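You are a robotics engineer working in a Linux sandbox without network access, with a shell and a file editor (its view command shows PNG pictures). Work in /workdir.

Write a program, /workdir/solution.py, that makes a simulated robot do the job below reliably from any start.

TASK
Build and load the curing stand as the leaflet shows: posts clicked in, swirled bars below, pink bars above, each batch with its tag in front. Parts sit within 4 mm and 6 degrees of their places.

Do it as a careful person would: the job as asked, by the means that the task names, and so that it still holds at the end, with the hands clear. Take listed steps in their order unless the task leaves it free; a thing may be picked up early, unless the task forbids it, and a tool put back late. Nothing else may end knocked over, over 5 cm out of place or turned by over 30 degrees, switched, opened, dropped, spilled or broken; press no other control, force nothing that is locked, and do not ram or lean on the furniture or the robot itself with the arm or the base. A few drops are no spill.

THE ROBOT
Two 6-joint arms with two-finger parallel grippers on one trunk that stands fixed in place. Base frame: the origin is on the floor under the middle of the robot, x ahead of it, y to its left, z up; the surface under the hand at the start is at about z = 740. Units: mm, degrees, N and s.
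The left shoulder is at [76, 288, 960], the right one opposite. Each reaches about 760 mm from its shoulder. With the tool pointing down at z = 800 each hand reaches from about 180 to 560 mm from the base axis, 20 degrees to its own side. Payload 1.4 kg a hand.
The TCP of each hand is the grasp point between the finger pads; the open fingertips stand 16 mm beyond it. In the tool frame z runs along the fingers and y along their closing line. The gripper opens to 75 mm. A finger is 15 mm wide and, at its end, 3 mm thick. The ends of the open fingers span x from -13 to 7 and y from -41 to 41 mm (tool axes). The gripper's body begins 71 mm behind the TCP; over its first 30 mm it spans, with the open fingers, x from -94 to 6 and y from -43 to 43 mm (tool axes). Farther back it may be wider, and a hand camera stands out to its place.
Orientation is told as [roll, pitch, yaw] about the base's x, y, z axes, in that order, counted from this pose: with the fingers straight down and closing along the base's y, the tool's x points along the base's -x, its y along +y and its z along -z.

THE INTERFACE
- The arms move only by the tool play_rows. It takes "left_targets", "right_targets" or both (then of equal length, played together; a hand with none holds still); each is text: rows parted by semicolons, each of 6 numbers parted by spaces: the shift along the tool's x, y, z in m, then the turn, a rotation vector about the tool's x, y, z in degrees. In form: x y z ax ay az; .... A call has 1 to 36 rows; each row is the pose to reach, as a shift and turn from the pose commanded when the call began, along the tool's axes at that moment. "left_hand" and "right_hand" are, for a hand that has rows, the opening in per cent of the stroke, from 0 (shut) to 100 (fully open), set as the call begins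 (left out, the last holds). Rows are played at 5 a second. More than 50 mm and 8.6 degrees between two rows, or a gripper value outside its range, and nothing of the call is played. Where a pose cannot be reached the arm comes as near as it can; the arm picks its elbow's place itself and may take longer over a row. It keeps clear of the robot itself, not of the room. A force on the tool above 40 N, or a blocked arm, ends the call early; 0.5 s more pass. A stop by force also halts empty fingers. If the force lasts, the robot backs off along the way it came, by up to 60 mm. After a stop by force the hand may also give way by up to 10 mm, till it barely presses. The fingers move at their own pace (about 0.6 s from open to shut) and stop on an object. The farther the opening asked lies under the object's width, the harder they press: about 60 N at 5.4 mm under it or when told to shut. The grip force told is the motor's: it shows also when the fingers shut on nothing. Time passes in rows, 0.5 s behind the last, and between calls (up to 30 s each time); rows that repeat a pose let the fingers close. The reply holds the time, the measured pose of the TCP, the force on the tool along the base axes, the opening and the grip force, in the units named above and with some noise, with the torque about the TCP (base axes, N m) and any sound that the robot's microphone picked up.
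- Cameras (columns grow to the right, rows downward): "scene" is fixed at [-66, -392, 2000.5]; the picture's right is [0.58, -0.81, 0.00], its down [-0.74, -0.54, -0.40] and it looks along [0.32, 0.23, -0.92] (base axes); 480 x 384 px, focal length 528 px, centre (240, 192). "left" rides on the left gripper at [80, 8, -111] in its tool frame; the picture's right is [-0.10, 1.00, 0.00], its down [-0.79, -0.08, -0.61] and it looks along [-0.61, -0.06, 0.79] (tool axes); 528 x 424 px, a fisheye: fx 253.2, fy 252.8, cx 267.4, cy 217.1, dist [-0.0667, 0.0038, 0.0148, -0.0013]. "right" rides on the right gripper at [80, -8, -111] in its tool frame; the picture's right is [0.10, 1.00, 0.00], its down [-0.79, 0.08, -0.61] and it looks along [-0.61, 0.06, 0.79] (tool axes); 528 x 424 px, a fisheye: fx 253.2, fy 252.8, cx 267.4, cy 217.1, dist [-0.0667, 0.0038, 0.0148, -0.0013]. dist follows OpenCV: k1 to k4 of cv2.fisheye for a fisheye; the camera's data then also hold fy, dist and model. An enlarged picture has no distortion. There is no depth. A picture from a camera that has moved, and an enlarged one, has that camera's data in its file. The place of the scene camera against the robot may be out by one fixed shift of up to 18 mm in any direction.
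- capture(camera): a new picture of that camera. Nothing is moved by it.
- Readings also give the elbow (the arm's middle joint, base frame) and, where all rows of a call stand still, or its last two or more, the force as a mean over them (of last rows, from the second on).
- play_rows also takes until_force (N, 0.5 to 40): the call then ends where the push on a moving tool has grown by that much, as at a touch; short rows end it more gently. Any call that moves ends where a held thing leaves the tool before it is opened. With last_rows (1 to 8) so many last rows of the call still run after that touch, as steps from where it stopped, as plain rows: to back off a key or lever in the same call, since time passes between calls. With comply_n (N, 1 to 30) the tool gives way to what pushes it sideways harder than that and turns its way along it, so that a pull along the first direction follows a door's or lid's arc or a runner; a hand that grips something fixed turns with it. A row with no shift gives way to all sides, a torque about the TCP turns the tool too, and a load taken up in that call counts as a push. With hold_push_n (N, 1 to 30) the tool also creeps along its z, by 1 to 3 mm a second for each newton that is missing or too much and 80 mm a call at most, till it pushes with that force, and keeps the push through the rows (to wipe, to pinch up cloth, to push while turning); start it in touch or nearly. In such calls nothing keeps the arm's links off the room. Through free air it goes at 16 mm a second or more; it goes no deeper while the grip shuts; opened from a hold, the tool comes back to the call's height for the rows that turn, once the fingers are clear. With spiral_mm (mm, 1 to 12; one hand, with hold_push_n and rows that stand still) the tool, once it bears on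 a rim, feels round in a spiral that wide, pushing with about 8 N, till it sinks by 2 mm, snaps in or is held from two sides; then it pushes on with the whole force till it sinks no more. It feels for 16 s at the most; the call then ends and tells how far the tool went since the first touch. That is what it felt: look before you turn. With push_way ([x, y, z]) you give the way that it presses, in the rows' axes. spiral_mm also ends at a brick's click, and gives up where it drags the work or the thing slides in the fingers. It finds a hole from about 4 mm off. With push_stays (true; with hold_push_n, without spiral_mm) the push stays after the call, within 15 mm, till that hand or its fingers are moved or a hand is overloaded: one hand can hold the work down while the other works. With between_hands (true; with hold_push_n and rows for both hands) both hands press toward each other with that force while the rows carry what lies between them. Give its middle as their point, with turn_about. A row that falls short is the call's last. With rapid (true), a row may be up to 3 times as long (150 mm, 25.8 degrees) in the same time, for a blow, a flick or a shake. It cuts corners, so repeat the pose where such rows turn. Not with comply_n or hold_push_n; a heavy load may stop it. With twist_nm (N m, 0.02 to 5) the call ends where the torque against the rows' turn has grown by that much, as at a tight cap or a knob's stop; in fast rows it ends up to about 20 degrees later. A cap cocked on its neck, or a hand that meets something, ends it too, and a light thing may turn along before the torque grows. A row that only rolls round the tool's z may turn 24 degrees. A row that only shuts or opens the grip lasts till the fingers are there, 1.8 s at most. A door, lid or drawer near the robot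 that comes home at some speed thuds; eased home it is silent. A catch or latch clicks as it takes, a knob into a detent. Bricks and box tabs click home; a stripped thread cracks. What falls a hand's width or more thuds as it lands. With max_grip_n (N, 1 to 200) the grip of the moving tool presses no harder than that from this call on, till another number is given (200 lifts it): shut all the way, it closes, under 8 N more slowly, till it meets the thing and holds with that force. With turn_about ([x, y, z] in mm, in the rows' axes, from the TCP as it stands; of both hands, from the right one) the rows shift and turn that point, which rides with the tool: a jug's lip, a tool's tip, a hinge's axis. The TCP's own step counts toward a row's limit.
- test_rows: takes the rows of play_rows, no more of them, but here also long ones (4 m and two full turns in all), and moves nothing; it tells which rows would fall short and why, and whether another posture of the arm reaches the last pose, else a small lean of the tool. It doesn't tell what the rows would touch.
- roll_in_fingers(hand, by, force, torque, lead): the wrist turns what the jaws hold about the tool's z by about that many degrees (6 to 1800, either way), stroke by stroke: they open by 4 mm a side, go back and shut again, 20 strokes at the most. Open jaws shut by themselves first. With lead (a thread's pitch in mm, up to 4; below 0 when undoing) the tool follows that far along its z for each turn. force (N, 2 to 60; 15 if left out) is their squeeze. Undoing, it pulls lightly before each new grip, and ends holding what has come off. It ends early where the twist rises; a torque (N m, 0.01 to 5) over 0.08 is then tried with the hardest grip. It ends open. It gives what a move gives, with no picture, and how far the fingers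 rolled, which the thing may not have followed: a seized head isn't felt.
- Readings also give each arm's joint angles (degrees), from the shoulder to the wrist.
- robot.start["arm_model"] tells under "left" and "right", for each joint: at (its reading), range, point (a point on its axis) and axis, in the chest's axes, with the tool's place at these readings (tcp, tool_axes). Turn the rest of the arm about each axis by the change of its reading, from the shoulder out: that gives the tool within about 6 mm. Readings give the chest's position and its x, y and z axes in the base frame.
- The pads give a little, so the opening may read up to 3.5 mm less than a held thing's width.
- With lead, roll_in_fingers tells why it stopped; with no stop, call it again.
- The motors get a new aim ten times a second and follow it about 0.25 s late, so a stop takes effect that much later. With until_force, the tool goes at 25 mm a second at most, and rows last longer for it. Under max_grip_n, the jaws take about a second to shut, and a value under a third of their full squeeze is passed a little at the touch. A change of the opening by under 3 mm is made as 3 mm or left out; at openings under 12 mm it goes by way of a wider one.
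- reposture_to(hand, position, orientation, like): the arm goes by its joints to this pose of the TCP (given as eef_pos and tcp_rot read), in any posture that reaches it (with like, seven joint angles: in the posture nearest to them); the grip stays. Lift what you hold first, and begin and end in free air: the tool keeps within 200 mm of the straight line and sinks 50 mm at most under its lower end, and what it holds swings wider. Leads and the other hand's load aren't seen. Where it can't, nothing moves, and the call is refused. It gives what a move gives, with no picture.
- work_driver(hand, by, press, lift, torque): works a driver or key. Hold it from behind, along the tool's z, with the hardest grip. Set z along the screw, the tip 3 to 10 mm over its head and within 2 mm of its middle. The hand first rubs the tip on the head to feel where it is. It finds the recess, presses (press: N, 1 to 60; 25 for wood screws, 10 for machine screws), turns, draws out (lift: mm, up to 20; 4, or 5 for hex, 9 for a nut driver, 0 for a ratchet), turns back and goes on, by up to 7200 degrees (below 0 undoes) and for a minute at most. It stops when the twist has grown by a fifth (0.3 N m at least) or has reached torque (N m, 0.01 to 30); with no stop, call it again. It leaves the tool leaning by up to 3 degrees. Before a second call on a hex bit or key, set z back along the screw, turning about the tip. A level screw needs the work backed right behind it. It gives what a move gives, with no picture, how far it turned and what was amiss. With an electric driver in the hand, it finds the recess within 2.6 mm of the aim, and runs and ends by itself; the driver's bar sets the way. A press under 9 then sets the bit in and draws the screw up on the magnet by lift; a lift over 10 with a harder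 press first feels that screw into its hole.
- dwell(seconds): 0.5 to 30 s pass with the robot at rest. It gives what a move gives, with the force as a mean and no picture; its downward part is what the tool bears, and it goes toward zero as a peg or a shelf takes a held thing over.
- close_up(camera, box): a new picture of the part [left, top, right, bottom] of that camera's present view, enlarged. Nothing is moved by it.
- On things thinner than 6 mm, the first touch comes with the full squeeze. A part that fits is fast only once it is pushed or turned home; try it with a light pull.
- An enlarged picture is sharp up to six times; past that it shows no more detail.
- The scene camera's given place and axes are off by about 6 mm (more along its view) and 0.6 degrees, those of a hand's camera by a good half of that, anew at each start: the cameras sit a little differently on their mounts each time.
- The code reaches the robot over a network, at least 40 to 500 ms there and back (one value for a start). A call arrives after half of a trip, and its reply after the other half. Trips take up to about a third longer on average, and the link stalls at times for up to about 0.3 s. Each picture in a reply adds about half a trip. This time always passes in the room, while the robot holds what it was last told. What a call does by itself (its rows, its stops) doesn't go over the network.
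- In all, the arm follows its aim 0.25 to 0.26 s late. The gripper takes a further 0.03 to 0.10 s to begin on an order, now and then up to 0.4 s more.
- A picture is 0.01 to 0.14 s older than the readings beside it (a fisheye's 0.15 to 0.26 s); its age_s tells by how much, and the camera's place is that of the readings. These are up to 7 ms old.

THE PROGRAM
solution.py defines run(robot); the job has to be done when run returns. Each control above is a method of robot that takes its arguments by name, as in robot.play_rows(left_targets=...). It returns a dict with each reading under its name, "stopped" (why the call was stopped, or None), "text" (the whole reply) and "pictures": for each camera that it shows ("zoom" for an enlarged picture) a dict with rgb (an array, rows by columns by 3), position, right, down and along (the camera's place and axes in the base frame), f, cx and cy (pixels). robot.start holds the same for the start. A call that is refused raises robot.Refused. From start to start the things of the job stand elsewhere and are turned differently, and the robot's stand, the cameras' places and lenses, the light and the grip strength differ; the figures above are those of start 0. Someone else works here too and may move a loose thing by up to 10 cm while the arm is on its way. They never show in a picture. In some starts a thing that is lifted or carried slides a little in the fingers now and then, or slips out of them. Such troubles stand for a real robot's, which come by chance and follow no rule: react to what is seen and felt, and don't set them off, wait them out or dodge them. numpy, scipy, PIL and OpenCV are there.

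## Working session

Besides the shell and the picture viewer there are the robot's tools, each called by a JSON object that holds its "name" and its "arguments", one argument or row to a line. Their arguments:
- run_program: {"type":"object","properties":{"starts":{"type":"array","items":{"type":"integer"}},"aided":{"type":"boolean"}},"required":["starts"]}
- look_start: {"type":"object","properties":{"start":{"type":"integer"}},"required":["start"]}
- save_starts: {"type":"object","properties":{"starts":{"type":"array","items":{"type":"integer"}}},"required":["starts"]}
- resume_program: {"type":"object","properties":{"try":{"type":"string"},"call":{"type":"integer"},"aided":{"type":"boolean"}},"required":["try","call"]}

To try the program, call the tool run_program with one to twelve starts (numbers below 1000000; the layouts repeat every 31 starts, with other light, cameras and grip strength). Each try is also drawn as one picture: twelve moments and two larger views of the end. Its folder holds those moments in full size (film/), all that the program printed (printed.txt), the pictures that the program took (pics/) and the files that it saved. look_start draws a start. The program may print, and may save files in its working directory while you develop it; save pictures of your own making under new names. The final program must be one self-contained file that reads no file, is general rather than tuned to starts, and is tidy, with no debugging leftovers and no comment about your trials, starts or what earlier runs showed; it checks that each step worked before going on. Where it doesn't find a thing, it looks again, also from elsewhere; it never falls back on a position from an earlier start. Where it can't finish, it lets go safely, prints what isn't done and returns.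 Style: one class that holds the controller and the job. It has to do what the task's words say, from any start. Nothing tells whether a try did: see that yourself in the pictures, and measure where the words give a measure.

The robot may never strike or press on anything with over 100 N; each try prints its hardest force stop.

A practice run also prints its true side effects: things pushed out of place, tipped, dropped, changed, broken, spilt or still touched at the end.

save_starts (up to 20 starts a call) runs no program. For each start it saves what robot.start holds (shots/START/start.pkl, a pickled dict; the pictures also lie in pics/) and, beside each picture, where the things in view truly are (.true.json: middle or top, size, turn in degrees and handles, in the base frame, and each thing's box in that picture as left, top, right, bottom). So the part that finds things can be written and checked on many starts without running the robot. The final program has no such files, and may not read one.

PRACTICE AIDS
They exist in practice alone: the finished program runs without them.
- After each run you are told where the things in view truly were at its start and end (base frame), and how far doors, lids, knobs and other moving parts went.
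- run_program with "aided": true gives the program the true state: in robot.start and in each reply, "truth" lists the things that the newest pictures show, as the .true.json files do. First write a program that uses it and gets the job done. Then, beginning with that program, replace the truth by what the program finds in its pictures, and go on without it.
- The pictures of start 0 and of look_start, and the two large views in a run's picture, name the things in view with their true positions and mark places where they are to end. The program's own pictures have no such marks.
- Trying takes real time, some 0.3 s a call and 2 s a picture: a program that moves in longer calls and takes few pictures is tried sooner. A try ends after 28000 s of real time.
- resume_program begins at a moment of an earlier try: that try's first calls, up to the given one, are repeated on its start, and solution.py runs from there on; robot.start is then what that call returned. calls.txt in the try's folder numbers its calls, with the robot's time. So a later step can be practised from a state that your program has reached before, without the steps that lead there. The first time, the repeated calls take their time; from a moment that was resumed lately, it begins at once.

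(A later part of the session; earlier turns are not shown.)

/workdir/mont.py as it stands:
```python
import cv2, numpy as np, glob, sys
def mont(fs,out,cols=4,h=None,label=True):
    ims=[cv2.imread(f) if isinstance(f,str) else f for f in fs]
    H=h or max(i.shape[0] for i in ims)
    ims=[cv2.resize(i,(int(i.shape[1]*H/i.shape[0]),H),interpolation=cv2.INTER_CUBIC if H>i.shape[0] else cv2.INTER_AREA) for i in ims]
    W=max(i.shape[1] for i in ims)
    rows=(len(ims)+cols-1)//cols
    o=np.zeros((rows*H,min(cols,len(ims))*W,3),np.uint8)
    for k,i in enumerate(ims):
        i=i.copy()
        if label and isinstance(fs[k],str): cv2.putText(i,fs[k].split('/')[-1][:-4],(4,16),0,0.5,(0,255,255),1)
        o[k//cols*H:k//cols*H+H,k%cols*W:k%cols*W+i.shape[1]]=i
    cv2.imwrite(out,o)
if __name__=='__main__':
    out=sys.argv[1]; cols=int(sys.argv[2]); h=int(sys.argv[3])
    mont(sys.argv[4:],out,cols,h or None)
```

```bash
cd /workdir && ls && cat runs/011_start0/log.txt | cut -c1-220 | tail -80
```

```text
__pycache__
build.sh
core.py
ctl0.py
dev.py
kin.py
lib0.py
log6.pkl
mont.py
off.py
parts
pics
runs
shots
solution.py
start0
t1.py
t2.py
t3.py
t4.py
t5.py
t6.py
v
v1.py
v10.py
v11.py
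v2.py
v3.py
v4.py
v5.py
v6.py
v7.py
v8.py
v9.py
vis0.py
1 4 glide left [0.30 0.10 -1.00 0.20 0.50 0.10] lag [0.46 0.74 0.58 0.84 0.35 0.81] run [41.3 0.25 -0.28 -4.0 0.50 -40.6]
2 7 glide right [-0.40 -0.60 -2.00 -0.10 0.30 0.10] lag [0.32 1.04 0.62 0.41 0.47 0.47] run [-20.6 0.20 11.7 -7.3 -0.58 20.4]
3 10 glide left [-0.57 -0.51 -1.90 -0.20 0.60 0.10] lag [0.44 0.90 0.95 0.54 0.23 0.59] run [-23.0 4.6 -5.5 0.57 -0.21 22.9]
4 10 look left [337.1 198.3 985.5] jump [8.5 -2.82 2.41 -0.94 -2.72 -0.38] b0.99 g1.00
5 16 glide left [-1.85 0.40 1.40 0.01 0.18 0.10] lag [0.42 1.59 0.62 0.87 0.53 0.80] run [3.3 40.2 8.2 -13.7 -0.91 -3.2]
6 16 look left [452.2 -40.0 911.0] jump [1.44 -6.1 -5.3 -0.90 -0.01 2.58] b1.00
6 16 look left [452.3 -40.0 911.0] jump [0.09 -0.02 0.01 0.01 -0.04 -0.00] b1.00 r0.87
7 23 glide left [0.16 -0.76 -1.02 0.01 0.09 0.23] lag [0.40 1.54 1.08 0.58 0.64 0.88] run [17.3 -13.1 23.7 9.5 0.43 -98.1]
8 23 look left [453.9 155.1 914.4] jump [0.06 0.08 0.41 0.03 0.04 0.25] b1.00 g0.95 r1.00
9 27 glide left [0.20 -0.17 0.67 0.01 0.25 -0.21] lag [0.39 1.48 1.33 1.05 0.29 0.85] run [-13.0 -9.6 15.5 -6.0 0.00 12.5]
10 27 look left [370.8 95.7 915.2] jump [-1.70 3.2 -0.42 0.28 0.11 0.64] b1.00 g1.00 r0.77
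11 30 glide left [0.20 -0.39 2.08 -0.25 0.05 0.01] lag [0.44 1.09 1.19 0.94 0.33 0.69] run [-13.5 -18.6 25.8 -7.7 0.00 13.1]
12 30 look left [252.8 92.6 916.4] jump [0.21 -0.85 -0.72 0.13 0.11 -0.03] b1.00 g1.00 r0.84
12 30 bar swirled bar 0.87 [220.6 137.4] 69.42
12 30 bar swirled bar 0.82 [285.1 127.1] -89.44
12 30 bar swirled bar 0.81 [540.3 142.4] -84.83
12 30 bar swirled bar 0.79 [349.3 139.6] -79.63
12 30 bar swirled bar 0.79 [414.5 129.6] -91.01
12 30 bar swirled bar 0.77 [470.0 147.4] -93.04
13 40 glide left [0.20 0.91 -1.38 0.14 0.47 -0.05] lag [0.29 0.76 0.71 0.49 0.41 0.70] run [57.1 4.2 -4.6 0.33 0.20 23.0]
14 43 glide right [-1.30 1.55 -1.70 0.20 0.60 -0.20] lag [0.23 0.99 1.02 0.50 0.25 0.28] run [20.2 4.5 -11.9 0.28 0.18 -20.0]
15 43 look right [340.2 -223.8 985.9] jump [7.5 -6.6 2.58 -1.19 1.03 -2.69] b1.00 g1.00 r0.94
16 48 glide right [-2.14 -0.78 -1.39 -0.21 0.32 0.08] lag [0.33 1.39 0.46 0.66 0.52 0.51] run [2.14 1.22 14.7 -36.3 -5.2 1.88]
17 48 look right [460.1 -194.5 912.3] jump [-4.3 0.89 -1.37 0.47 0.40 -0.17] b1.00 r0.97
18 54 glide right [-0.81 0.19 0.02 -0.02 0.32 0.00] lag [0.38 1.13 0.63 0.19 0.59 0.63] run [-14.8 16.7 -26.3 30.2 -2.85 93.9]
19 54 look right [488.5 -337.4 916.6] jump [-3.5 0.42 1.52 0.93 -0.26 -0.41] b1.00 g0.96 r1.00
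20 58 glide right [0.41 1.08 -1.86 0.00 -0.01 0.31] lag [0.15 1.13 0.60 0.18 0.61 0.48] run [0.17 0.09 40.7 -12.6 -0.90 0.23]
21 58 look right [362.8 -341.3 912.8] jump [-0.48 -1.51 -0.36 -0.21 0.13 -0.29] b1.00 g1.00 r1.00
22 61 glide right [1.12 0.39 1.62 0.20 -0.60 0.12] lag [0.40 0.80 0.96 0.65 0.42 0.76] run [0.94 -27.0 25.1 2.54 0.20 -0.97]
23 61 look right [243.1 -340.6 915.4] jump [-0.85 -0.89 -1.17 -0.23 0.04 -0.10] b1.00 g1.00 r0.91
23 61 bar pink bar 0.95 [385.9 -399.5] 83.67
23 61 bar pink bar 0.94 [519.2 -412.5] 76.62
23 61 bar pink bar 0.92 [446.6 -378.3] -71.00
23 61 bar pink bar 0.88 [326.7 -401.6] 84.88
23 61 bar pink bar 0.88 [205.5 -379.3] 73.11
23 61 bar pink bar 0.86 [263.4 -381.4] -90.79
23 61 plan 7 right tilt 10 lean 0 flip 0
23 61 pocket 0
23 61 CHECKPOINT bar
24 70 glide right [-1.84 -2.04 29.2 -0.41 0.15 -0.16] lag [0.23 2.90 4.7 6.5 0.56 0.33] run [68.1 2.16 15.7 -17.9 -1.07 -78.6]
25 76 settle right [-0.47 -1.34 26.5 -0.50 0.18 0.04]
26 76 look right [219.2 128.4 856.2] jump [0.96 -2.64 -0.69 -0.37 -0.24 0.07] b1.00 g1.00
26 76 follow swirled bar [-8.0 3.3 -0.17 0.28 0.14 -1.32] 0.97
27 78 glide right [-1.71 -0.23 18.7 -0.10 0.19 -0.03] lag [0.22 2.28 3.4 4.3 0.48 0.41] run [1.01 1.35 3.9 -6.1 0.14 -2.49]
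28 83 settle right [0.67 2.10 17.5 0.22 -0.12 -0.17]
29 83 look right [211.8 137.8 847.4] jump [0.42 0.06 -0.20 -0.02 -0.04 0.02] b1.00 g1.00
29 83 follow swirled bar [0.03 -0.26 -0.15 0.19 -0.05 -0.63] 0.98
30 85 glide right [-0.46 -0.06 13.9 0.25 -0.01 0.02] lag [0.00 2.37 2.12 2.70 -0.00 0.58] run [0.00 0.98 3.6 -3.8 0.00 -0.47]
31 90 settle right [0.22 0.19 12.3 0.13 -0.07 0.10]
32 90 look right [210.6 135.5 842.0] jump [-0.13 0.17 -0.20 -0.01 -0.04 -0.01] b1.00 g1.00
32 90 follow swirled bar [0.16 0.10 -0.23 0.16 -0.06 0.03] 0.99
33 91 settle right [-0.47 4.1 11.9 0.84 -0.24 0.28]
34 92 glide right [-0.63 4.0 53.0 0.85 -0.24 0.28] lag [0.56 5.0 6.4 9.0 0.64 0.66] run [-0.18 3.9 5.4 -8.6 -0.04 -0.05]
34 92 at grasp [-0.01 5.5 53.9 1.07 -0.34 0.28]
35 96 closed 0.00 25.10
37 99 glide right [-0.15 5.5 36.7 0.24 0.17 0.42] lag [0.49 1.68 8.6 8.6 0.89 0.82] run [-0.25 0.43 1.55 -0.50 -0.11 -0.09]
Traceback (most recent call last):
  File "/workdir/dev.py", line 58, in guarded
    try: f()
         ~^^
  File "/workdir/core.py", line 1093, in work
    self.load(self.bottom, 'swirled bar')
    ~~~~~~~~~^^^^^^^^^^^^^^^^^^^^^^^^^^^^
  File "/workdir/core.py", line 1084, in load
    self.take(plan)
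    ~~~~~~~~~^^^^^^
  File "/workdir/core.py", line 1017, in take
    raise Trouble('the fingers missed the %s' % part.kind)
core.Trouble: the fingers missed the swirled bar
37 99 CHECKPOINT end
```

```bash
cd /workdir && wc -l parts/*.py dev.py off.py && cat parts/a_geometry.py parts/b_models.py
```

```text
  114 parts/a_geometry.py
  293 parts/b_models.py
  327 parts/c_seeing.py
  140 parts/d_moving.py
  223 parts/e_job.py
   60 dev.py
   25 off.py
 1182 total
"""Builds and loads the soap curing stand in the leaflet's order.

The hand cameras fit outline models of the parts.  A Kalman filter learns from these fits how far
each arm truly is from its readings, and every part is steered to its seat by sight.
Units are mm, degrees and N; poses are 4 x 4 matrices in the base frame.
"""
from itertools import product
from types import SimpleNamespace as Bag

import cv2
import numpy as np
from scipy.spatial.transform import Rotation

TABLE = 740.0
SIDE = {'left': 1, 'right': -1}
DOWN = np.diag([-1.0, 1.0, -1.0])


# ---------------------------------------------------------------- poses and arm geometry

def rx(a):
    c, s = np.cos(np.radians(a)), np.sin(np.radians(a))
    return np.array([[1, 0, 0], [0, c, -s], [0, s, c]])


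def ry(a):
    c, s = np.cos(np.radians(a)), np.sin(np.radians(a))
    return np.array([[c, 0, s], [0, 1, 0], [-s, 0, c]])


def rz(a):
    c, s = np.cos(np.radians(a)), np.sin(np.radians(a))
    return np.array([[c, -s, 0], [s, c, 0], [0, 0, 1]])


def pose(p=(0, 0, 0), R=np.eye(3)):
    T = np.eye(4)
    T[:3, :3], T[:3, 3] = R, p
    return T


def inv(T):
    return pose(-T[:3, :3].T @ T[:3, 3], T[:3, :3].T)


def apply(T, points):
    return np.asarray(points, float) @ T[:3, :3].T + T[:3, 3]


def nudged(T, step):
    """T shifted, and turned about its own origin, by a step given in the outer frame's axes."""
    return pose(T[:3, 3] + step[:3], Rotation.from_rotvec(step[3:], degrees=True).as_matrix() @ T[:3, :3])


def offset(A, B):
    """The step that nudges A to B."""
    return np.r_[B[:3, 3] - A[:3, 3], Rotation.from_matrix(B[:3, :3] @ A[:3, :3].T).as_rotvec(degrees=True)]


def raised(T, height):
    return pose((0, 0, height)) @ T


def heading(T):
    return np.degrees(np.arctan2(T[1, 0], T[0, 0]))


def unit(v):
    return v / (np.linalg.norm(v, axis=-1, keepdims=True) + 1e-12)


def tool_turn(yaw=0.0, tilt=0.0):
    """Fingers down, then swung ahead by tilt about their closing line, then turned by yaw."""
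    return rz(yaw) @ ry(-tilt) @ DOWN


def shoulder(hand):
    return np.array([60.0, 300.0 * SIDE[hand], 960.0])


def chain(hand, q):
    """The tool's pose and the Jacobian (mm and degrees per degree) at the six joint angles q."""
    A = rz(q[0])
    B = A @ ry(q[1])
    C = B @ ry(q[2] - 90)
    D = C @ ry(q[3] - 90)
    R = D @ rx(q[4]) @ rz(q[5]) @ DOWN
    links = [shoulder(hand), A @ [20, 0, 0], B @ [0, 0, 264], C @ [245, 0, 60], D @ [0, 0, -74], np.zeros(3)]
    points = np.cumsum(links, 0)
    tcp = points[-1] + R @ [44, 0, 166.3]
    axes = np.array([A[:, 2], A[:, 1], A[:, 1], A[:, 1], D[:, 0], -R[:, 2]])
    return pose(tcp, R), np.c_[np.radians(np.cross(axes, tcp - points)), axes].T


def joints(hand, T):
    """The joint angles that bring the tool to T."""
    R = T[:3, :3]
    wrist = T[:3, 3] - R @ [44, 0, 166.3] - shoulder(hand)
    swing = np.degrees(np.arctan2(wrist[1], wrist[0]))
    M = rz(-swing) @ R @ DOWN
    pitch = np.degrees(np.arctan2(M[0, 2], M[2, 2]))
    v = rz(-swing) @ wrist + ry(pitch) @ [0, 0, 74] - [20, 0, 0]
    upper, fore = 264.0, np.hypot(245, 60)
    bend = np.arccos(np.clip((v[0] ** 2 + v[2] ** 2 - upper ** 2 - fore ** 2) / (2 * upper * fore), -1, 1))
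    lift = np.degrees(np.arctan2(v[0], v[2]) - np.arctan2(fore * np.sin(bend), upper + fore * np.cos(bend)))
    elbow = np.degrees(bend + np.arctan2(60, 245))
    return np.array([swing, lift, elbow, pitch + 180 - lift - elbow,
                     np.degrees(np.arcsin(-M[1, 2])), np.degrees(np.arctan2(M[1, 0], M[1, 1]))])


def joint_margin(q):
    """Degrees left to the nearest end of a joint's useful range."""
    return min(q[2] - 30, 165 - q[2], 110 - q[1], 86 - abs(q[3]), 84 - abs(q[4]), 115 - abs(q[5]))


# ---------------------------------------------------------------- shapes of the parts

# Colour weights under which an outline is a step down from inside to outside; ANY takes every step.
WOOD, DARK_WOOD, PINK = (1.2, 0.3, -1.0), (1.0, -0.9, -0.6), (1.0, -2.0, 1.0)
BRIGHT, DARK, ANY = (0.4, 0.4, 0.2), (-0.4, -0.4, -0.2), (0.0, 0.0, 0.0)

# A shelf's origin is under the middle of its frame; y runs along it and the tag holder is at -x.
SHELF_TOP, POCKET_FLOOR = 17.0, 8.0
POCKETS = [48.0 * (k - 2.5) for k in range(6)]
HOLES = [(44.0 * i, 156.0 * j) for i in (1, -1) for j in (1, -1)]
SLOT_X = -65.5
# Bars, tags and the rack have their origin in the middle; half sizes:
BAR, TAG, RACK = np.array([41.5, 14.0, 30.0]), np.array([1.5, 25.0, 18.0]), np.array([20.0, 170.0, 9.0])
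RACK_POSTS, RACK_TAGS = (-75.0, -25.0, 25.0, 75.0), (-135.0, 135.0)
# A post's origin is the middle of its lower shoulder.
POST_RADIUS, POST_BODY, PEG_RADIUS, PEG_UP, PEG_DOWN = 8.0, 86.0, 4.0, 22.0, 14.0


def inside(points, T, boxes, grow=0.0):
    """Which points lie in one of the boxes of a body at T."""
    local = apply(inv(T), points)[:, None]
    return ((local > boxes[:, 0] - grow) & (local < boxes[:, 1] + grow)).all(2).any(1)


def lattice(low, high, step):
    axes = [np.linspace(a, b, int(np.ceil((b - a) / step)) + 1) for a, b in zip(low, high)]
    return np.stack(np.meshgrid(*axes, indexing='ij'), -1).reshape(-1, 3)


def line(a, b, outward, colour, step=4.0):
    """Outline samples, a row each: point, tangent, outward direction, colour weights."""
    a, b = np.array(a, float), np.array(b, float)
    n = max(1, round(np.linalg.norm(b - a) / step))
    points = a + ((np.arange(n) + 0.5) / n)[:, None] * (b - a)
    return np.c_[points, np.tile(np.r_[unit(b - a), outward, colour], (n, 1))]


def arc(centre, radius, angles, sense, colour):
    out = np.c_[np.cos(np.radians(angles)), np.sin(np.radians(angles)), 0 * angles]
    return np.c_[centre + radius * out, np.cross([0, 0, 1], out), sense * out, np.tile(colour, (len(out), 1))]


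def shelf_outline(green):
    top, rows = SHELF_TOP, []
    for s in (-1, 1):
        rows += [line((57, 2 * s, top), (57, 168 * s, top), (1, 0, 0), WOOD),
                 line((-57, 36 * s, top), (-57, 168 * s, top), (-1, 0, 0), WOOD),
                 line((-72, 33 * s, top), (-59, 33 * s, top), (0, s, 0), WOOD),
                 line((-74, 0, top), (-74, 31 * s, top), (-1, 0, 0), WOOD),
                 line((SLOT_X + 2.15 * s, -24, top), (SLOT_X + 2.15 * s, 24, top), (-s, 0, 0), WOOD)]
        for a, b in ((-54, -34), (34, 54)) if green else ((-54, 54),):
            rows.append(line((a, 170 * s, top), (b, 170 * s, top), (0, s, 0), WOOD))
        if not green:
            rows.append(line((-41, 136 * s, top), (41, 136 * s, top), (0, -s, 0), WOOD))
        for y in POCKETS:
            rows.append(line((44 * s, y - 13, top), (44 * s, y + 13, top), (-s, 0, 0), WOOD))
            rows += [line((23 * s + 6 * t, y - 10, 8), (23 * s + 6 * t, y + 10, 8), (t, 0, 0), WOOD) for t in (-1, 1)]
        for k, (a, b) in product(range(-2, 3), ((-41, -33), (-12, 12), (33, 41))):
            rows.append(line((a, 48 * k + 8 * s, 16.7), (b, 48 * k + 8 * s, 16.7), (0, s, 0), WOOD))
    rows += [arc((x, y, top), 4.8 if green else 4.3, np.arange(0.0, 360, 36), -1, WOOD) for x, y in HOLES]
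    return np.vstack(rows)


def box_outline(half, eye, colour, crease, step=3.0):
    """The edges of a box that show from eye; a crease steps down from the upper face to the side."""
    rows = []
    for along, si, sj in product(range(3), (-1, 1), (-1, 1)):
        i, j = [k for k in range(3) if k != along]
        ni, nj, t = si * np.eye(3)[i], sj * np.eye(3)[j], np.eye(3)[along]
        middle = (ni + nj) * (half - 0.15)
        facing = unit(eye - middle) @ np.c_[ni, nj]
        spacing = step / max(np.linalg.norm(np.cross(t, unit(eye - middle))), 0.15)
        ends = middle - t * max(half[along] - 2, 0.5), middle + t * max(half[along] - 2, 0.5)
        if facing.min() < 0 < facing.max():
            rows.append(line(*ends, ni + nj, colour, spacing))
        elif facing.min() > 0.1 and crease is not None and j == 2:
            rows.append(line(*ends, ni - nj, crease, spacing))
    return np.vstack(rows)


def post_outline(eye):
    toward = np.degrees(np.arctan2(eye[1], eye[0]))
    rows = [arc((0, 0, 0), POST_RADIUS, toward + np.arange(-60.0, 61, 12), 1, ANY)]
    for s, (radius, a, b) in product((-1, 1), ((POST_RADIUS, 2, POST_BODY - 2), (PEG_RADIUS, -PEG_DOWN + 4, -2),
                                               (PEG_RADIUS, POST_BODY + 6, POST_BODY + PEG_UP - 4))):
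        out = rz(toward + s * np.degrees(np.arccos(min(1.0, radius / np.hypot(*eye[:2])))))[:, 0]
        rows.append(line(radius * out + [0, 0, a], radius * out + [0, 0, b], out, ANY, 2.5))
    return np.vstack(rows)


def finger_outline(opening):
    rows, y = [], opening / 2
    for s in (-1, 1):
        rows += [line((6.0, s * (y + 2.45), 12), (6.3, s * (y + 6.5), -12), (0, s, 0), DARK, 1.5),
                 line((7.0, s * (y + 9.5), -22), (7.0, s * (y + 17.9), -42), (0, s, 0), DARK, 2),
                 line((-14.6, s * y, 6), (-30.4, s * y, -18), (0, -s, 0), DARK, 1.5),
                 line((4.4, s * (y + 0.7), 16), (4.4, s * (y + 2.0), 16), (0, 0, 1), DARK, 0.25)]
    return np.vstack(rows)


def hand_boxes(opening):
    """The gripper and its camera as boxes (low corner, high corner) in the tool frame."""
    steps = ((16, 0, -16, 4.5), (0, -16, -28, 7), (-16, -38, -45, 16), (-38, -50, -65, 22), (-50, -70, -94, 22))
    boxes = [((back, min(s * opening / 2, s * (opening / 2 + thick)), rear),
              (7, max(s * opening / 2, s * (opening / 2 + thick)), front))
             for front, rear, back, thick in steps for s in (-1, 1)]
    return np.array(boxes + [((-94, -45, -220), (7, 45, -60))], float)


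def hand_points(opening):
    """Points on the skin of the gripper, its camera and the wrist, in the tool frame."""
    points = [lattice((-94, -45, -100), (7, 45, -62), 20), lattice((-80, -36, -230), (-8, 36, -110), 40),
              lattice((66, -24, -130), (98, 24, -96), 17), lattice((10, -15, -140), (60, 15, -110), 25)]
    for z, s in product((16, 8, 0, -10, -20, -30, -40, -50, -58), (-1, 1)):
        back = np.interp(-z, (-16, 38, 53, 58), (-9, -45, -70, -94))
        thick = np.interp(-z, (-16, 14, 50), (2.5, 6.8, 22))
        points += [lattice((back, s * y, z), (4.5 if z > 12 else 7, s * y, z), 10) for y in (opening / 2, opening / 2 + thick)]
    return np.vstack(points)


PAD = np.array([-5.0, 0.0, 6.0])        # the middle of the finger pads in the tool frame
ROBOT_BOXES = np.array([((-300, -420, 870), (130, 420, 960))], float)
SHELF_BOXES = np.array(
    [((50.5 * s - 6.5, -136, 0), (50.5 * s + 6.5, 136, 17)) for s in (-1, 1)]
    + [((-57, 153 * s - 17, 0), (57, 153 * s + 17, 17)) for s in (-1, 1)]
    + [((23 * s - 6, -136, 0), (23 * s + 6, 136, 8)) for s in (-1, 1)]
    + [((-44, 48 * k - 8, 8), (44, 48 * k + 8, 16.7)) for k in range(-2, 3)] + [((-74, -33, 0), (-57, 33, 17))], float)
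SHELF_OUTLINE = {'bottom shelf': shelf_outline(False), 'green shelf': shelf_outline(True)}
BOXES = {'bottom shelf': SHELF_BOXES, 'green shelf': SHELF_BOXES, 'rack': np.array([(-RACK, RACK)]),
         'swirled bar': np.array([(-BAR, BAR)]), 'pink bar': np.array([(-BAR, BAR)]),
         'swirl tag': np.array([(-TAG, TAG)]), 'rose tag': np.array([(-TAG, TAG)]),
         'post': np.array([((-7, -7, 0), (7, 7, POST_BODY)), ((-3, -3, POST_BODY), (3, 3, POST_BODY + PEG_UP))], float)}


def outline(kind, eye):
    """The outline samples of a part as seen from eye, both in the part's own frame."""
    if kind in SHELF_OUTLINE:
        return SHELF_OUTLINE[kind]
    if kind == 'post':
        return post_outline(eye)
    return box_outline(BOXES[kind][0, 1], eye, *{
        'rack': (DARK_WOOD, None, 4.0), 'pink bar': (PINK, BRIGHT), 'swirled bar': (ANY, ANY),
        'rose tag': (PINK, None, 2.0), 'swirl tag': (ANY, None, 2.0)}[kind])


def crosses(points, eye, boxes, grow, start=0.0):
    """Which sight lines from the points to the eye run through a box, from start mm along them on."""
    way = eye - points
    length = np.linalg.norm(way, axis=1)
    way = way / length[:, None]
    way[np.abs(way) < 1e-9] = 1e-9
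    hit = np.zeros(len(points), bool)
    for low, high in boxes:
        a, b = (low - grow - points) / way, (high + grow - points) / way
        enter, leave = np.minimum(a, b).max(1), np.maximum(a, b).min(1)
        hit |= (enter < leave) & (leave > start) & (enter < length)
    return hit


# ---------------------------------------------------------------- pictures

def project(lens, X):
    """Pixels of points given in the camera's frame."""
    x, y, z = X[..., 0], X[..., 1], X[..., 2]
    if lens.get('model') == 'fisheye':
        radius = np.hypot(x, y) + 1e-9
        angle = np.arctan2(radius, z)
        scale = angle * np.polyval(np.r_[lens['dist'][::-1], 1.0], angle ** 2) / radius
    else:
        scale = 1 / np.maximum(z, 1e-3)
    return np.stack([lens['cx'] + lens['f'] * x * scale, lens['cy'] + lens.get('fy', lens['f']) * y * scale], -1) - 0.5


def sample(image, pixels):
    pixels = np.clip(pixels, -1, 2000).astype(np.float32)
    return cv2.remap(image, pixels[..., 0], pixels[..., 1], cv2.INTER_LINEAR, borderMode=cv2.BORDER_REPLICATE)


def pixels_of(view, points):
    return project(view.lens, apply(inv(view.tool @ view.mount), points))


def in_picture(view, points):
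    X = apply(inv(view.tool @ view.mount), points)
    uv = project(view.lens, X)
    height, width = view.image.shape[:2]
    return (uv > 3).all(1) & (uv < [width - 4, height - 4]).all(1) & (unit(X)[:, 2] > np.cos(np.radians(61)))


def edge_steps(view, rows, reach):
    """Scans across each outline sample (base frame), reach pixels either way at every half pixel.

    Returns the colour steps met, and how each sample's place on its scan changes with its place in space."""
    X = rows[:, :3]
    uv = pixels_of(view, X)
    slope = np.stack([pixels_of(view, X + d) - uv for d in 0.01 * np.eye(3)], 1) / 0.01
    tangent = unit(np.einsum('nk,nkp->np', rows[:, 3:6], slope))
    normal = np.c_[-tangent[:, 1], tangent[:, 0]]
    normal *= np.where(np.einsum('nk,nkp,np->n', rows[:, 6:9], slope, normal) < 0, -1, 1)[:, None]
    across = uv[:, None] + np.arange(-reach - 1, reach + 1.01, 0.5)[None, :, None] * normal[:, None]
    profile = sum(sample(view.image, across + k * tangent[:, None]) for k in (-1, 0, 1)) / 3
    drop, colour = profile[:, :-2] - profile[:, 2:], rows[:, 9:12]
    any_step = np.sqrt((drop ** 2).mean(2) + 1.5 * (drop[..., 0] - drop[..., 2]) ** 2)
    steps = np.where(colour.any(1)[:, None], np.einsum('nsc,nc->ns', drop, colour), any_step)
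    return steps, np.einsum('nkp,np->nk', slope, normal)


def peaks(steps):
    inner = steps[:, 1:-1]
    return np.where((inner >= steps[:, :-2]) & (inner >= steps[:, 2:]), np.maximum(inner, 0), 0)


def nearest_edges(steps):
    """How many pixels each sample lies outside its edge, and a weight for that finding."""
    peak, n = peaks(steps), np.arange(len(steps))
    reach = (peak.shape[1] - 1) / 4
    s = np.linspace(-reach, reach, peak.shape[1])
    best = np.argmax(np.sqrt(peak) * np.exp(-0.4 * (s / reach) ** 2), 1)
    before, here, after = (steps[n, best + k] for k in range(3))
    error = -s[best] - 0.5 * np.clip(0.5 * (before - after) / np.minimum(before - 2 * here + after, -1e-6), -1, 1)
    return error, np.clip((peak[n, best] - 3) / 6, 0, 1) / (1 + (3 * error / reach) ** 2)


def consensus(steps, J, cov):
    """The change, of those that cov allows, which lays most samples on edges; J gives pixels per change."""
    steps, J = steps[::len(J) // 300 + 1], J[::len(J) // 300 + 1]
    peak = peaks(steps)
    peak = np.pad(peak / (peak + 10), ((0, 0), (8, 8))).astype(np.float32)
    chance, root, n = np.random.default_rng(0), np.linalg.cholesky(cov), np.arange(len(J))
    best = np.zeros((1, len(cov)))
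    for scale, blur, count in ((1.5, 5, 1500), (0.5, 4, 60), (0.25, 3, 40), (0.1, 2, 30), (0.04, 1.5, 20)):
        s = np.arange(-12, 13)
        merit = np.max([np.roll(peak, k, 1) * w for k, w in zip(s, np.exp(-0.5 * (s / blur) ** 2))], 0)
        trials = np.r_[best, best.repeat(count, 0) + scale * chance.standard_normal((count * len(best), len(cov)))]
        place = np.clip(np.round(2 * trials @ (J @ root).T).astype(int) + peak.shape[1] // 2, 0, peak.shape[1] - 1)
        score = merit[n, place].mean(1) - 0.002 * (trials ** 2).sum(1)
        best = trials[np.argsort(-score)[:16]]
    return root @ best[0]


def improvement(steps, J, prior, so_far):
    """One robust Gauss-Newton step, and the covariance that it leaves."""
    error, weight = nearest_edges(steps)
    cov = np.linalg.inv(prior + J.T @ (J * weight[:, None]))
    return -cov @ (prior @ so_far + J.T @ (weight * error)), cov


def borne_out(steps):
    """How well each sample has an edge within about a pixel, from 0 to 1."""
    peak = peaks(steps)
    s = (np.arange(peak.shape[1]) - peak.shape[1] // 2) / 2
    return (np.clip((peak - 3) / 6, 0, 1) * np.clip(2 - np.abs(s), 0, 1)).max(1)


def lever(points, origin, gradient):
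    """The gradient with respect to a step (shift and turn) of the body that carries the points."""
    return np.c_[gradient, np.radians(np.cross(points - origin, gradient))]


def placed(T, rows):
    R = T[:3, :3].T
    return np.c_[apply(T, rows[:, :3]), rows[:, 3:6] @ R, rows[:, 6:9] @ R, rows[:, 9:]]


def balanced(rgb):
    """The picture scaled so that the grey of table and floor reads 128."""
    image = cv2.GaussianBlur(rgb.astype(np.float32), (0, 0), 0.6)
    dots = image[::4, ::4].reshape(-1, 3)
    dots = dots[(dots.mean(1) > 75) & (dots.max(1) < 250)]
    grey = np.median(dots, 0)
    for _ in range(3):
        tint = np.ptp(np.log(np.maximum(dots, 1) / grey), axis=1)
        grey = np.median(dots[tint < np.median(tint)], 0)
    return image * (128 / grey).astype(np.float32)


def unlike_table(colours):
    """From 0 for the table's plain grey to 1 for what is coloured, dark or white."""
    light = colours.mean(-1)
    return np.clip(np.max([np.ptp(colours, axis=-1) / (0.12 * light.clip(20)) - 0.5, (85 - light) / 20, (light - 185) / 20], 0), 0, 1)


def soap_kind(colours):
    """Which soap has a top face of these colours, if any."""
    if len(colours) < 20:
        return None
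    if (colours @ PINK > 0.15 * colours.mean(1)).mean() > 0.7:
        return 'pink bar'
    if (colours @ [1, 0, -1] > 20).mean() > 0.35 and colours.mean(1).std() > 18:
        return 'swirled bar'
    return None
```

```bash
cd /workdir && cat parts/c_seeing.py
```

```text
# ---------------------------------------------------------------- the controller and the job

# What the filter holds for an arm: joint offsets, their change with reach and height, a shift of the
# shoulder, a turn of the tool, and a rest that holds only near the latest picture.
ARM_SPREAD = np.r_[0.7, [2.0] * 5, [0.3] * 6, 2, 2, 3, [0.3] * 3, [1.3] * 3, [0.3] * 3]
ARM_STATES = len(ARM_SPREAD)
LYING = np.array([1, 1, 0.003, 0.001, 0.001, 0.2])      # relative freedom of a thing on a level support
MAP_STEP = 2.0
# A joint trails its command by its friction band, and hangs off it by the sag (degrees).
FRICTION_BAND = np.array([0.35, 1.27, 0.87, 0.6, 0.6, 0.6])
SAG = np.array([0, -0.1, -0.15, 0, 0, 0])
REACHES = (22, 5, 4, 3, 2, 2, 2)        # pixels scanned in the rounds of a fit; the first is a rough search

REST = {hand: pose((320, 330 * SIDE[hand], 960), DOWN) for hand in SIDE}
# How a part is handled: its width between the fingers, the grip's height in its frame and force, how far
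# the fingers rise to clear it, how deep it sits, how exactly it is aimed, and how far it may be off when seen anew.
BAR_STYLE = Bag(width=28, height=13, force=30, clear=42, depth=9, slack=0.9, spread=2.5 * LYING * [1, 1, 100, 100, 100, 4])
TAG_STYLE = Bag(width=50, height=10.5, force=15, clear=34, depth=12, slack=0.5, spread=(1.5, 1.5, 0.7, 0.3, 3, 1.5))
STYLES = {'swirled bar': BAR_STYLE, 'pink bar': BAR_STYLE, 'swirl tag': TAG_STYLE, 'rose tag': TAG_STYLE,
          'post': Bag(width=16, height=POST_BODY - 18, force=200, clear=60, depth=PEG_DOWN, slack=0.6, spread=(1.5, 1.5, 0.5, 1, 1, 0.01)),
          'green shelf': Bag(width=16, height=15, force=200, clear=30, depth=PEG_UP, slack=0.7, spread=None)}


class Trouble(Exception):
    """A step did not work out."""


class Job:
    def __init__(self, robot):
        self.robot, self.reply = robot, robot.start
        self.aim = {hand: self.reading(hand) for hand in SIDE}
        self.nominal_mount = {hand: inv(self.reading(hand)) @ self.camera_pose(robot.start['pictures'][hand])
                              for hand in SIDE}
        self.mount = dict(self.nominal_mount)
        self.last_look = dict(self.aim)
        self.parts = []
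        self.bottom, self.green, self.rack = self.marks = [
            self.new_part(kind) for kind in ('bottom shelf', 'green shelf', 'rack')]
        self.state = np.zeros(2 * ARM_STATES + 6 * len(self.marks))
        self.cov = np.diag(np.r_[ARM_SPREAD, ARM_SPREAD, np.zeros(6 * len(self.marks))] ** 2)
        self.band = {hand: FRICTION_BAND.copy() for hand in SIDE}
        self.keep_out = [(np.eye(4), ROBOT_BOXES)]

    def new_part(self, kind, T=None):
        """T is the part's pose; while a hand holds it, grip is its pose in that tool's frame."""
        self.parts.append(Bag(kind=kind, T=T, hand=None, grip=None, seat=None, number=len(self.parts)))
        return self.parts[-1]

    # ------------------------------------------------------------ where the hands truly are

    def reading(self, hand):
        turn = Rotation.from_euler('xyz', self.reply[hand + '_tcp_rot'], degrees=True).as_matrix()
        return pose(self.reply[hand + '_eef_pos'], turn @ DOWN)

    def opening(self, hand):
        return self.reply[hand + '_opening']

    @staticmethod
    def camera_pose(picture):
        u, _, vt = np.linalg.svd(np.c_[picture['right'], picture['down'], picture['along']])
        return pose(picture['position'], u @ vt)

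    def arm_states(self, hand):
        return np.arange(ARM_STATES) + ARM_STATES * (hand == 'right')

    def mark_states(self, mark):
        return np.arange(6) + 2 * ARM_STATES + 6 * mark.number

    def error_rows(self, hand, read):
        """The matrix that turns the filter's state into the step from a read pose to the true one."""
        J = chain(hand, joints(hand, read))[1]
        reach = (np.hypot(*(read[:2, 3] - shoulder(hand)[:2])) - 400) / 150
        rows = np.zeros((6, len(self.state)))
        rows[:, self.arm_states(hand)] = np.c_[J, J[:, 1:4] * reach, J[:, 1:4] * (read[2, 3] - 900) / 100,
                                               np.eye(6)[:, :3], np.eye(6)[:, 3:] @ read[:3, :3], np.eye(6)]
        return rows

    def true_pose(self, hand, read=None):
        read = self.reading(hand) if read is None else read
        return nudged(read, self.error_rows(hand, read) @ self.state)

    def read_pose(self, hand, T):
        """What the arm reads when the tool is truly at T."""
        read = T
        for _ in range(3):
            read = nudged(read, offset(self.true_pose(hand, read), T))
        return read

    def doubt(self, mark, spread, afresh=False):
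        """Widens the filter's doubt about a landmark's pose; afresh drops all it knew of it."""
        k = self.mark_states(mark)
        if afresh:
            self.cov[k], self.cov[:, k] = 0, 0
        self.cov[k, k] += np.asarray(spread) ** 2

    # ------------------------------------------------------------ seeing

    def view_from(self, hand, picture):
        read = self.reading(hand)
        return Bag(hand=hand, read=read, tool=self.true_pose(hand), mount=self.mount[hand], opening=self.opening(hand),
                   image=balanced(picture['rgb']), lens={k: v for k, v in picture.items() if k != 'rgb'})

    def capture(self, hand):
        return self.view_from(hand, self.robot.capture(camera=hand)['pictures'][hand])

    def look(self, hand):
        view = self.capture(hand)
        self.register(view)
        return view

    def calibrate(self, views):
        """Finds where a camera sits on its hand from the outline of the fingers."""
        nominal = mount = self.nominal_mount[views[0].hand]
        prior = np.diag(np.array([3, 2, 4, 0.25, 0.25, 0.25]) ** -2.0)
        for reach in (12, 9, 6, 3, 2, 2):
            bare = [Bag(image=view.image, lens=view.lens, tool=np.eye(4), mount=mount) for view in views]
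            steps, J = map(np.concatenate, zip(*(self.scan(b, placed(inv(mount), finger_outline(view.opening)), mount, reach)
                                                 for b, view in zip(bare, views))))
            mount = nudged(mount, improvement(steps, -J, prior, offset(nominal, mount))[0])
        self.mount[views[0].hand] = mount
        for view in views:
            view.mount = mount

    def pose_in(self, view, part):
        if part.hand is None:
            return part.T
        return (view.tool if part.hand == view.hand else self.true_pose(part.hand)) @ part.grip

    def clear_sight(self, view, points, own=None, behind=0.0):
        """Which points show in the view, not hidden by the hand or by a part other than own."""
        eye = (view.tool @ view.mount)[:3, 3]
        clear = in_picture(view, points)
        covers = [(view.tool, hand_boxes(view.opening), 1.5)]
        covers += [(self.pose_in(view, part), BOXES[part.kind], 1.5) for part in self.parts
                   if part is not own and part.T is not None and own is not False and not hasattr(view, 'alone')]
        for T, boxes, grow in covers:
            back = inv(T)
            clear[clear] = ~crosses(apply(back, points[clear]), apply(back, eye), boxes, grow, behind)
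        return clear

    def showing(self, view, part, T):
        """The samples of a part's outline, in its own frame, that the view shows with the part at T."""
        eye = apply(inv(T), (view.tool @ view.mount)[:3, 3])
        rows = outline(part.kind, eye)
        if part.kind in SHELF_OUTLINE:
            rows = rows[~crosses(rows[:, :3], eye, SHELF_BOXES, -0.4)]
        return rows[self.clear_sight(view, apply(T, rows[:, :3]), part, 3.0)]

    @staticmethod
    def scan(view, rows, T, reach):
        """The colour steps across outline samples placed at T, and their pixels' gradients for a step of T."""
        rows = placed(T, rows)
        steps, gradient = edge_steps(view, rows, reach)
        return steps, lever(rows[:, :3], T[:3, 3], gradient)

    def fit(self, views, part, start, spread):
        """The part's pose by its outline, and the share of that outline which the pictures bear out."""
        T, support, cov = start, 0.0, np.diag(np.asarray(spread, float) ** 2)
        for k, reach in enumerate(REACHES):
            if k in (0, 1, 3):
                shown = [(view, rows) for view in views for rows in [self.showing(view, part, T)] if len(rows)]
            if sum(len(rows) for _, rows in shown) < 12:
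                return start, 0.0
            steps, J = map(np.concatenate, zip(*(self.scan(view, rows, T, reach) for view, rows in shown)))
            if k == 0:
                T = nudged(T, consensus(steps, J, cov))
            else:
                T = nudged(T, improvement(steps, J, np.linalg.inv(cov), offset(start, T))[0])
                support = borne_out(steps).mean()
        return T, support

    def top_view(self, view, grid):
        """The view laid onto a grid of points, and where the hand and the picture's rim leave it clear."""
        coarse = grid[::2, ::2]
        clear = self.clear_sight(view, coarse.reshape(-1, 3), False).reshape(coarse.shape[:2]).astype(np.uint8)
        return (cv2.GaussianBlur(sample(view.image, pixels_of(view, grid)), (0, 0), 0.6),
                cv2.erode(clear, None).repeat(2, 0).repeat(2, 1)[:len(grid), :grid.shape[1]])

    def search(self, views, kind, start, span, turns, count=1):
        """The likeliest poses of a level part within span (x, y) of start, by the outline of its top."""
        rows = placed(pose(R=start[:3, :3]), outline(kind, start[2, :3] * 1e5 + 1e-3))
        rows = rows[rows[:, 2] > rows[:, 2].max() - 2]
        wooden = kind in SHELF_OUTLINE or kind == 'rack'
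        radius = int(np.linalg.norm(rows[:, :2], axis=1).max() / MAP_STEP) + 5
        xs, ys = (np.arange(-n, n + 1) * MAP_STEP for n in np.array(span) // MAP_STEP + radius)
        grid = np.stack(np.meshgrid(xs, ys, [rows[:, 2].mean()], indexing='ij'), -1)[:, :, 0] + start[:3, 3]
        edges, seen, tint = 0, 1e-3, np.ones(grid.shape[:2])
        for view in views:
            top, clear = self.top_view(view, grid)
            slope = np.gradient(top, axis=0) + 1j * np.gradient(top, axis=1)
            if wooden:
                step = -slope @ rows[0, 9:]
            else:
                step = (slope ** 2).mean(2) + 1.5 * (slope[..., 0] - slope[..., 2]) ** 2
                tint = np.minimum(tint, np.where(clear, unlike_table(top), 1))
            weight = clear * unit((view.tool @ view.mount)[:3, 3] - grid)[..., 2] ** 4
            edges, seen = edges + weight * step / (np.abs(step) + (12 if wooden else 30)), seen + weight
        edges, tint = edges / seen, cv2.morphologyEx(tint, cv2.MORPH_CLOSE, np.ones((5, 5)))
        field = cv2.GaussianBlur(np.dstack([edges.real, edges.imag, tint * (seen > 2e-3)]).astype(np.float32), (0, 0), 0.8)
        scores = []
        for turn in turns:
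            turned = placed(pose(R=rz(turn)), rows)
            out = unit(turned[:, 6:8])
            way = (out @ [1, 1j]) ** (1 if wooden else 2)
            kernel = np.zeros((2 * radius + 1, 2 * radius + 1, 3), np.float32)
            for shift, value in ((0, np.c_[way.real, way.imag, 0 * way.real]), (-3, [0, 0, 1.5 * (not wooden)]), (4, [0, 0, -1.5 * (not wooden)])):
                np.add.at(kernel, tuple(np.round((turned[:, :2] + shift * out).T / MAP_STEP).astype(int) + radius), value)
            scores.append(cv2.matchTemplate(field, kernel, cv2.TM_CCORR))
        best, which, poses = np.max(scores, 0), np.argmax(scores, 0), []
        for _ in range(count):
            i, j = np.unravel_index(best.argmax(), best.shape)
            poses.append(nudged(start, np.r_[xs[i + radius], ys[j + radius], 0, 0, 0, turns[which[i, j]]]))
            best[max(i - 4, 0):i + 5, max(j - 4, 0):j + 5] = -np.inf
        return poses

    def register(self, view, guesses=None):
        """Fits the landmarks in a view and updates the filter with them; says which bore the fit out."""
        hand, near = view.hand, self.arm_states(view.hand)[-6:]
        keep = np.exp(-np.linalg.norm(offset(self.last_look[hand], view.read) * [1, 1, 1, 3, 3, 3]) / 120 - 0.03)
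        self.last_look[hand] = view.read
        self.state[near] *= keep
        self.cov[near] *= keep
        self.cov[:, near] *= keep
        self.cov[near, near] += (1 - keep ** 2) * ARM_SPREAD[-6:] ** 2
        marks = [mark for mark in self.marks if mark.T is not None and mark.hand is None]
        for mark in marks:
            self.doubt(mark, 0.15 * LYING)
        while True:
            G = np.vstack([self.error_rows(hand, view.read)] + [np.eye(len(self.state))[self.mark_states(m)] for m in marks])
            before = G @ self.cov @ G.T + np.diag(np.r_[0.15, 0.15, 0.15, 0.06, 0.06, 0.06, [0.05] * 3, [0.02] * 3][
                np.r_[:6, np.tile(np.arange(6, 12), len(marks))]] ** 2)
            step, after, support = self.align(view, marks, guesses or {}, before)
            poor = [mark for mark, share in zip(marks, support) if share < 0.3]
            if not poor:
                break
            marks = [mark for mark in marks if not any(mark is p for p in poor)]
        gain = self.cov @ G.T @ np.linalg.inv(before)
        self.state += gain @ step
        self.cov -= gain @ (before - after) @ gain.T
        for mark in self.marks:
            k = self.mark_states(mark)
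            if mark.T is not None:
                mark.T, self.state[k] = nudged(mark.T, self.state[k]), 0
        view.tool = nudged(view.read, G[:6] @ (self.state - gain @ step) + step[:6])
        view.support = {mark.kind: share for mark, share in zip(marks, support)}

    def align(self, view, marks, guesses, before):
        """The steps of the tool and the landmarks that best explain a view, their covariance and support."""
        expected, prior = self.error_rows(view.hand, view.read) @ self.state, np.linalg.inv(before)
        step = np.concatenate([np.zeros(6)] + [offset(m.T, guesses.get(m.kind, m.T)) for m in marks])
        for k, reach in enumerate((9, 7, 5) + REACHES[1:] if guesses else REACHES):
            view.tool = nudged(view.read, expected + step[:6])
            poses = [nudged(mark.T, step[6 * i + 6:6 * i + 12]) for i, mark in enumerate(marks)]
            if k in (0, 1, 3):
                shown = [self.showing(view, mark, T) for mark, T in zip(marks, poses)]
            used = [i for i, rows in enumerate(shown) if len(rows) >= 25]
            if not used:
                return 0 * step, before, [0.0] * len(marks)
            scans = [self.scan(view, shown[i], poses[i], reach) for i in used]
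            steps, own = map(np.concatenate, zip(*scans))
            owner = np.repeat(used, [len(shown[i]) for i in used])
            arms = np.array([T[:3, 3] - view.tool[:3, 3] for T in poses])[owner]
            J = np.hstack([-own - np.c_[0 * arms, np.radians(np.cross(arms, own[:, :3]))]]
                          + [own * (owner == i)[:, None] for i in range(len(marks))])
            if reach == REACHES[0]:
                step = step + consensus(steps, J, before)
            else:
                change, after = improvement(steps, J, prior, step)
                step = step + change
        return step, after, [borne_out(steps)[owner == i].mean() if i in used else 0.0 for i in range(len(marks))]

    def colours(self, views, T, points):
        """The colours, from all views that show them, of points given in the frame T."""
        points = apply(T, points)
        return np.concatenate([sample(v.image, pixels_of(v, points)[None])[0][self.clear_sight(v, points, False)]
                               for v in views])

    def find_shelves(self, view):
        """Poses for the shelves that a view shows well, told apart by their end blocks."""
        guesses = {}
        ends = [(x, y, SHELF_TOP) for x in range(-24, 25, 8) for y in (-158, -150, 150, 158)]
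        for T in self.search([view], 'green shelf', pose((380, 0, TABLE)), (220, 260), np.arange(-21, 22, 3), 14):
            T, support = self.fit([view], self.green, T, [4, 4, 5, 2, 2, 1.5])
            dots = self.colours([view], T, ends)
            for kind, fits in (('green shelf', dots[:, 1] > dots[:, 0] + 12), ('bottom shelf', dots[:, 0] > dots[:, 2] + 45)):
                if len(dots) < 7 or support < 0.45 or fits.mean() < 0.75:
                    continue
                score = support * len(self.showing(view, self.green, T)) ** 0.5
                if score > guesses.get(kind, (0, None))[0]:
                    guesses[kind] = score, T
        return {kind: T for kind, (_, T) in guesses.items()}

    def adopt(self, view, guesses):
        """Registers a view from guessed poses; a landmark that is new or far from its place starts afresh."""
        for mark in self.marks:
            if mark.kind in guesses:
                T = guesses[mark.kind]
                allowed = 8 + 4 * np.sqrt((lambda G: (G @ self.cov @ G.T).diagonal())(self.error_rows(view.hand, view.read))[:3].sum())
                if mark.T is None or np.linalg.norm(offset(mark.T, T)[:2]) > allowed:
                    mark.T = pose((*T[:2, 3], TABLE + (RACK[2] if mark is self.rack else 0)), rz(heading(T)))
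                    self.doubt(mark, 50 * LYING, afresh=True)
        self.register(view, guesses)

    def find_rack(self, view):
        start = pose((*apply(self.bottom.T, (120, 0, 0))[:2], TABLE + RACK[2]))
        fits = [self.fit([view], self.rack, T, 9 * LYING) for T in self.search([view], 'rack', start, (70, 120), np.arange(-15, 16, 2), 4)]
        T, support = max(fits, key=lambda fit: fit[1])
        return {'rack': T} if support > 0.5 else {}

    def occupied(self, points, but=None):
        """Whether one of the points lies in a known part."""
        return any(inside(points, part.T, BOXES[part.kind]).any() for part in self.parts
                   if part is not but and part.T is not None and part.hand is None)

    def bar_candidates(self, views, start, span, count):
        """(support, kind, pose) of what looks like a bar on the table and is no known part, best first."""
        found, top = [], lattice((-35, -9, 30), (35, 9, 30), 6)
        for T in self.search(views, 'swirled bar', start, span, np.arange(-90, 90, 6), count):
            if self.occupied(apply(T, lattice(8 - BAR, BAR - 8, 12))) or soap_kind(self.colours(views, T, top)) is None:
                continue
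            T, support = self.fit(views, Bag(kind='swirled bar'), T, 2.5 * LYING * [1, 1, 1, 1, 1, 5])
            kind = soap_kind(self.colours(views, T, top))
            if kind and support > 0.66:
                found.append((support, kind, T))
        return sorted(found, key=lambda item: -item[0])
```

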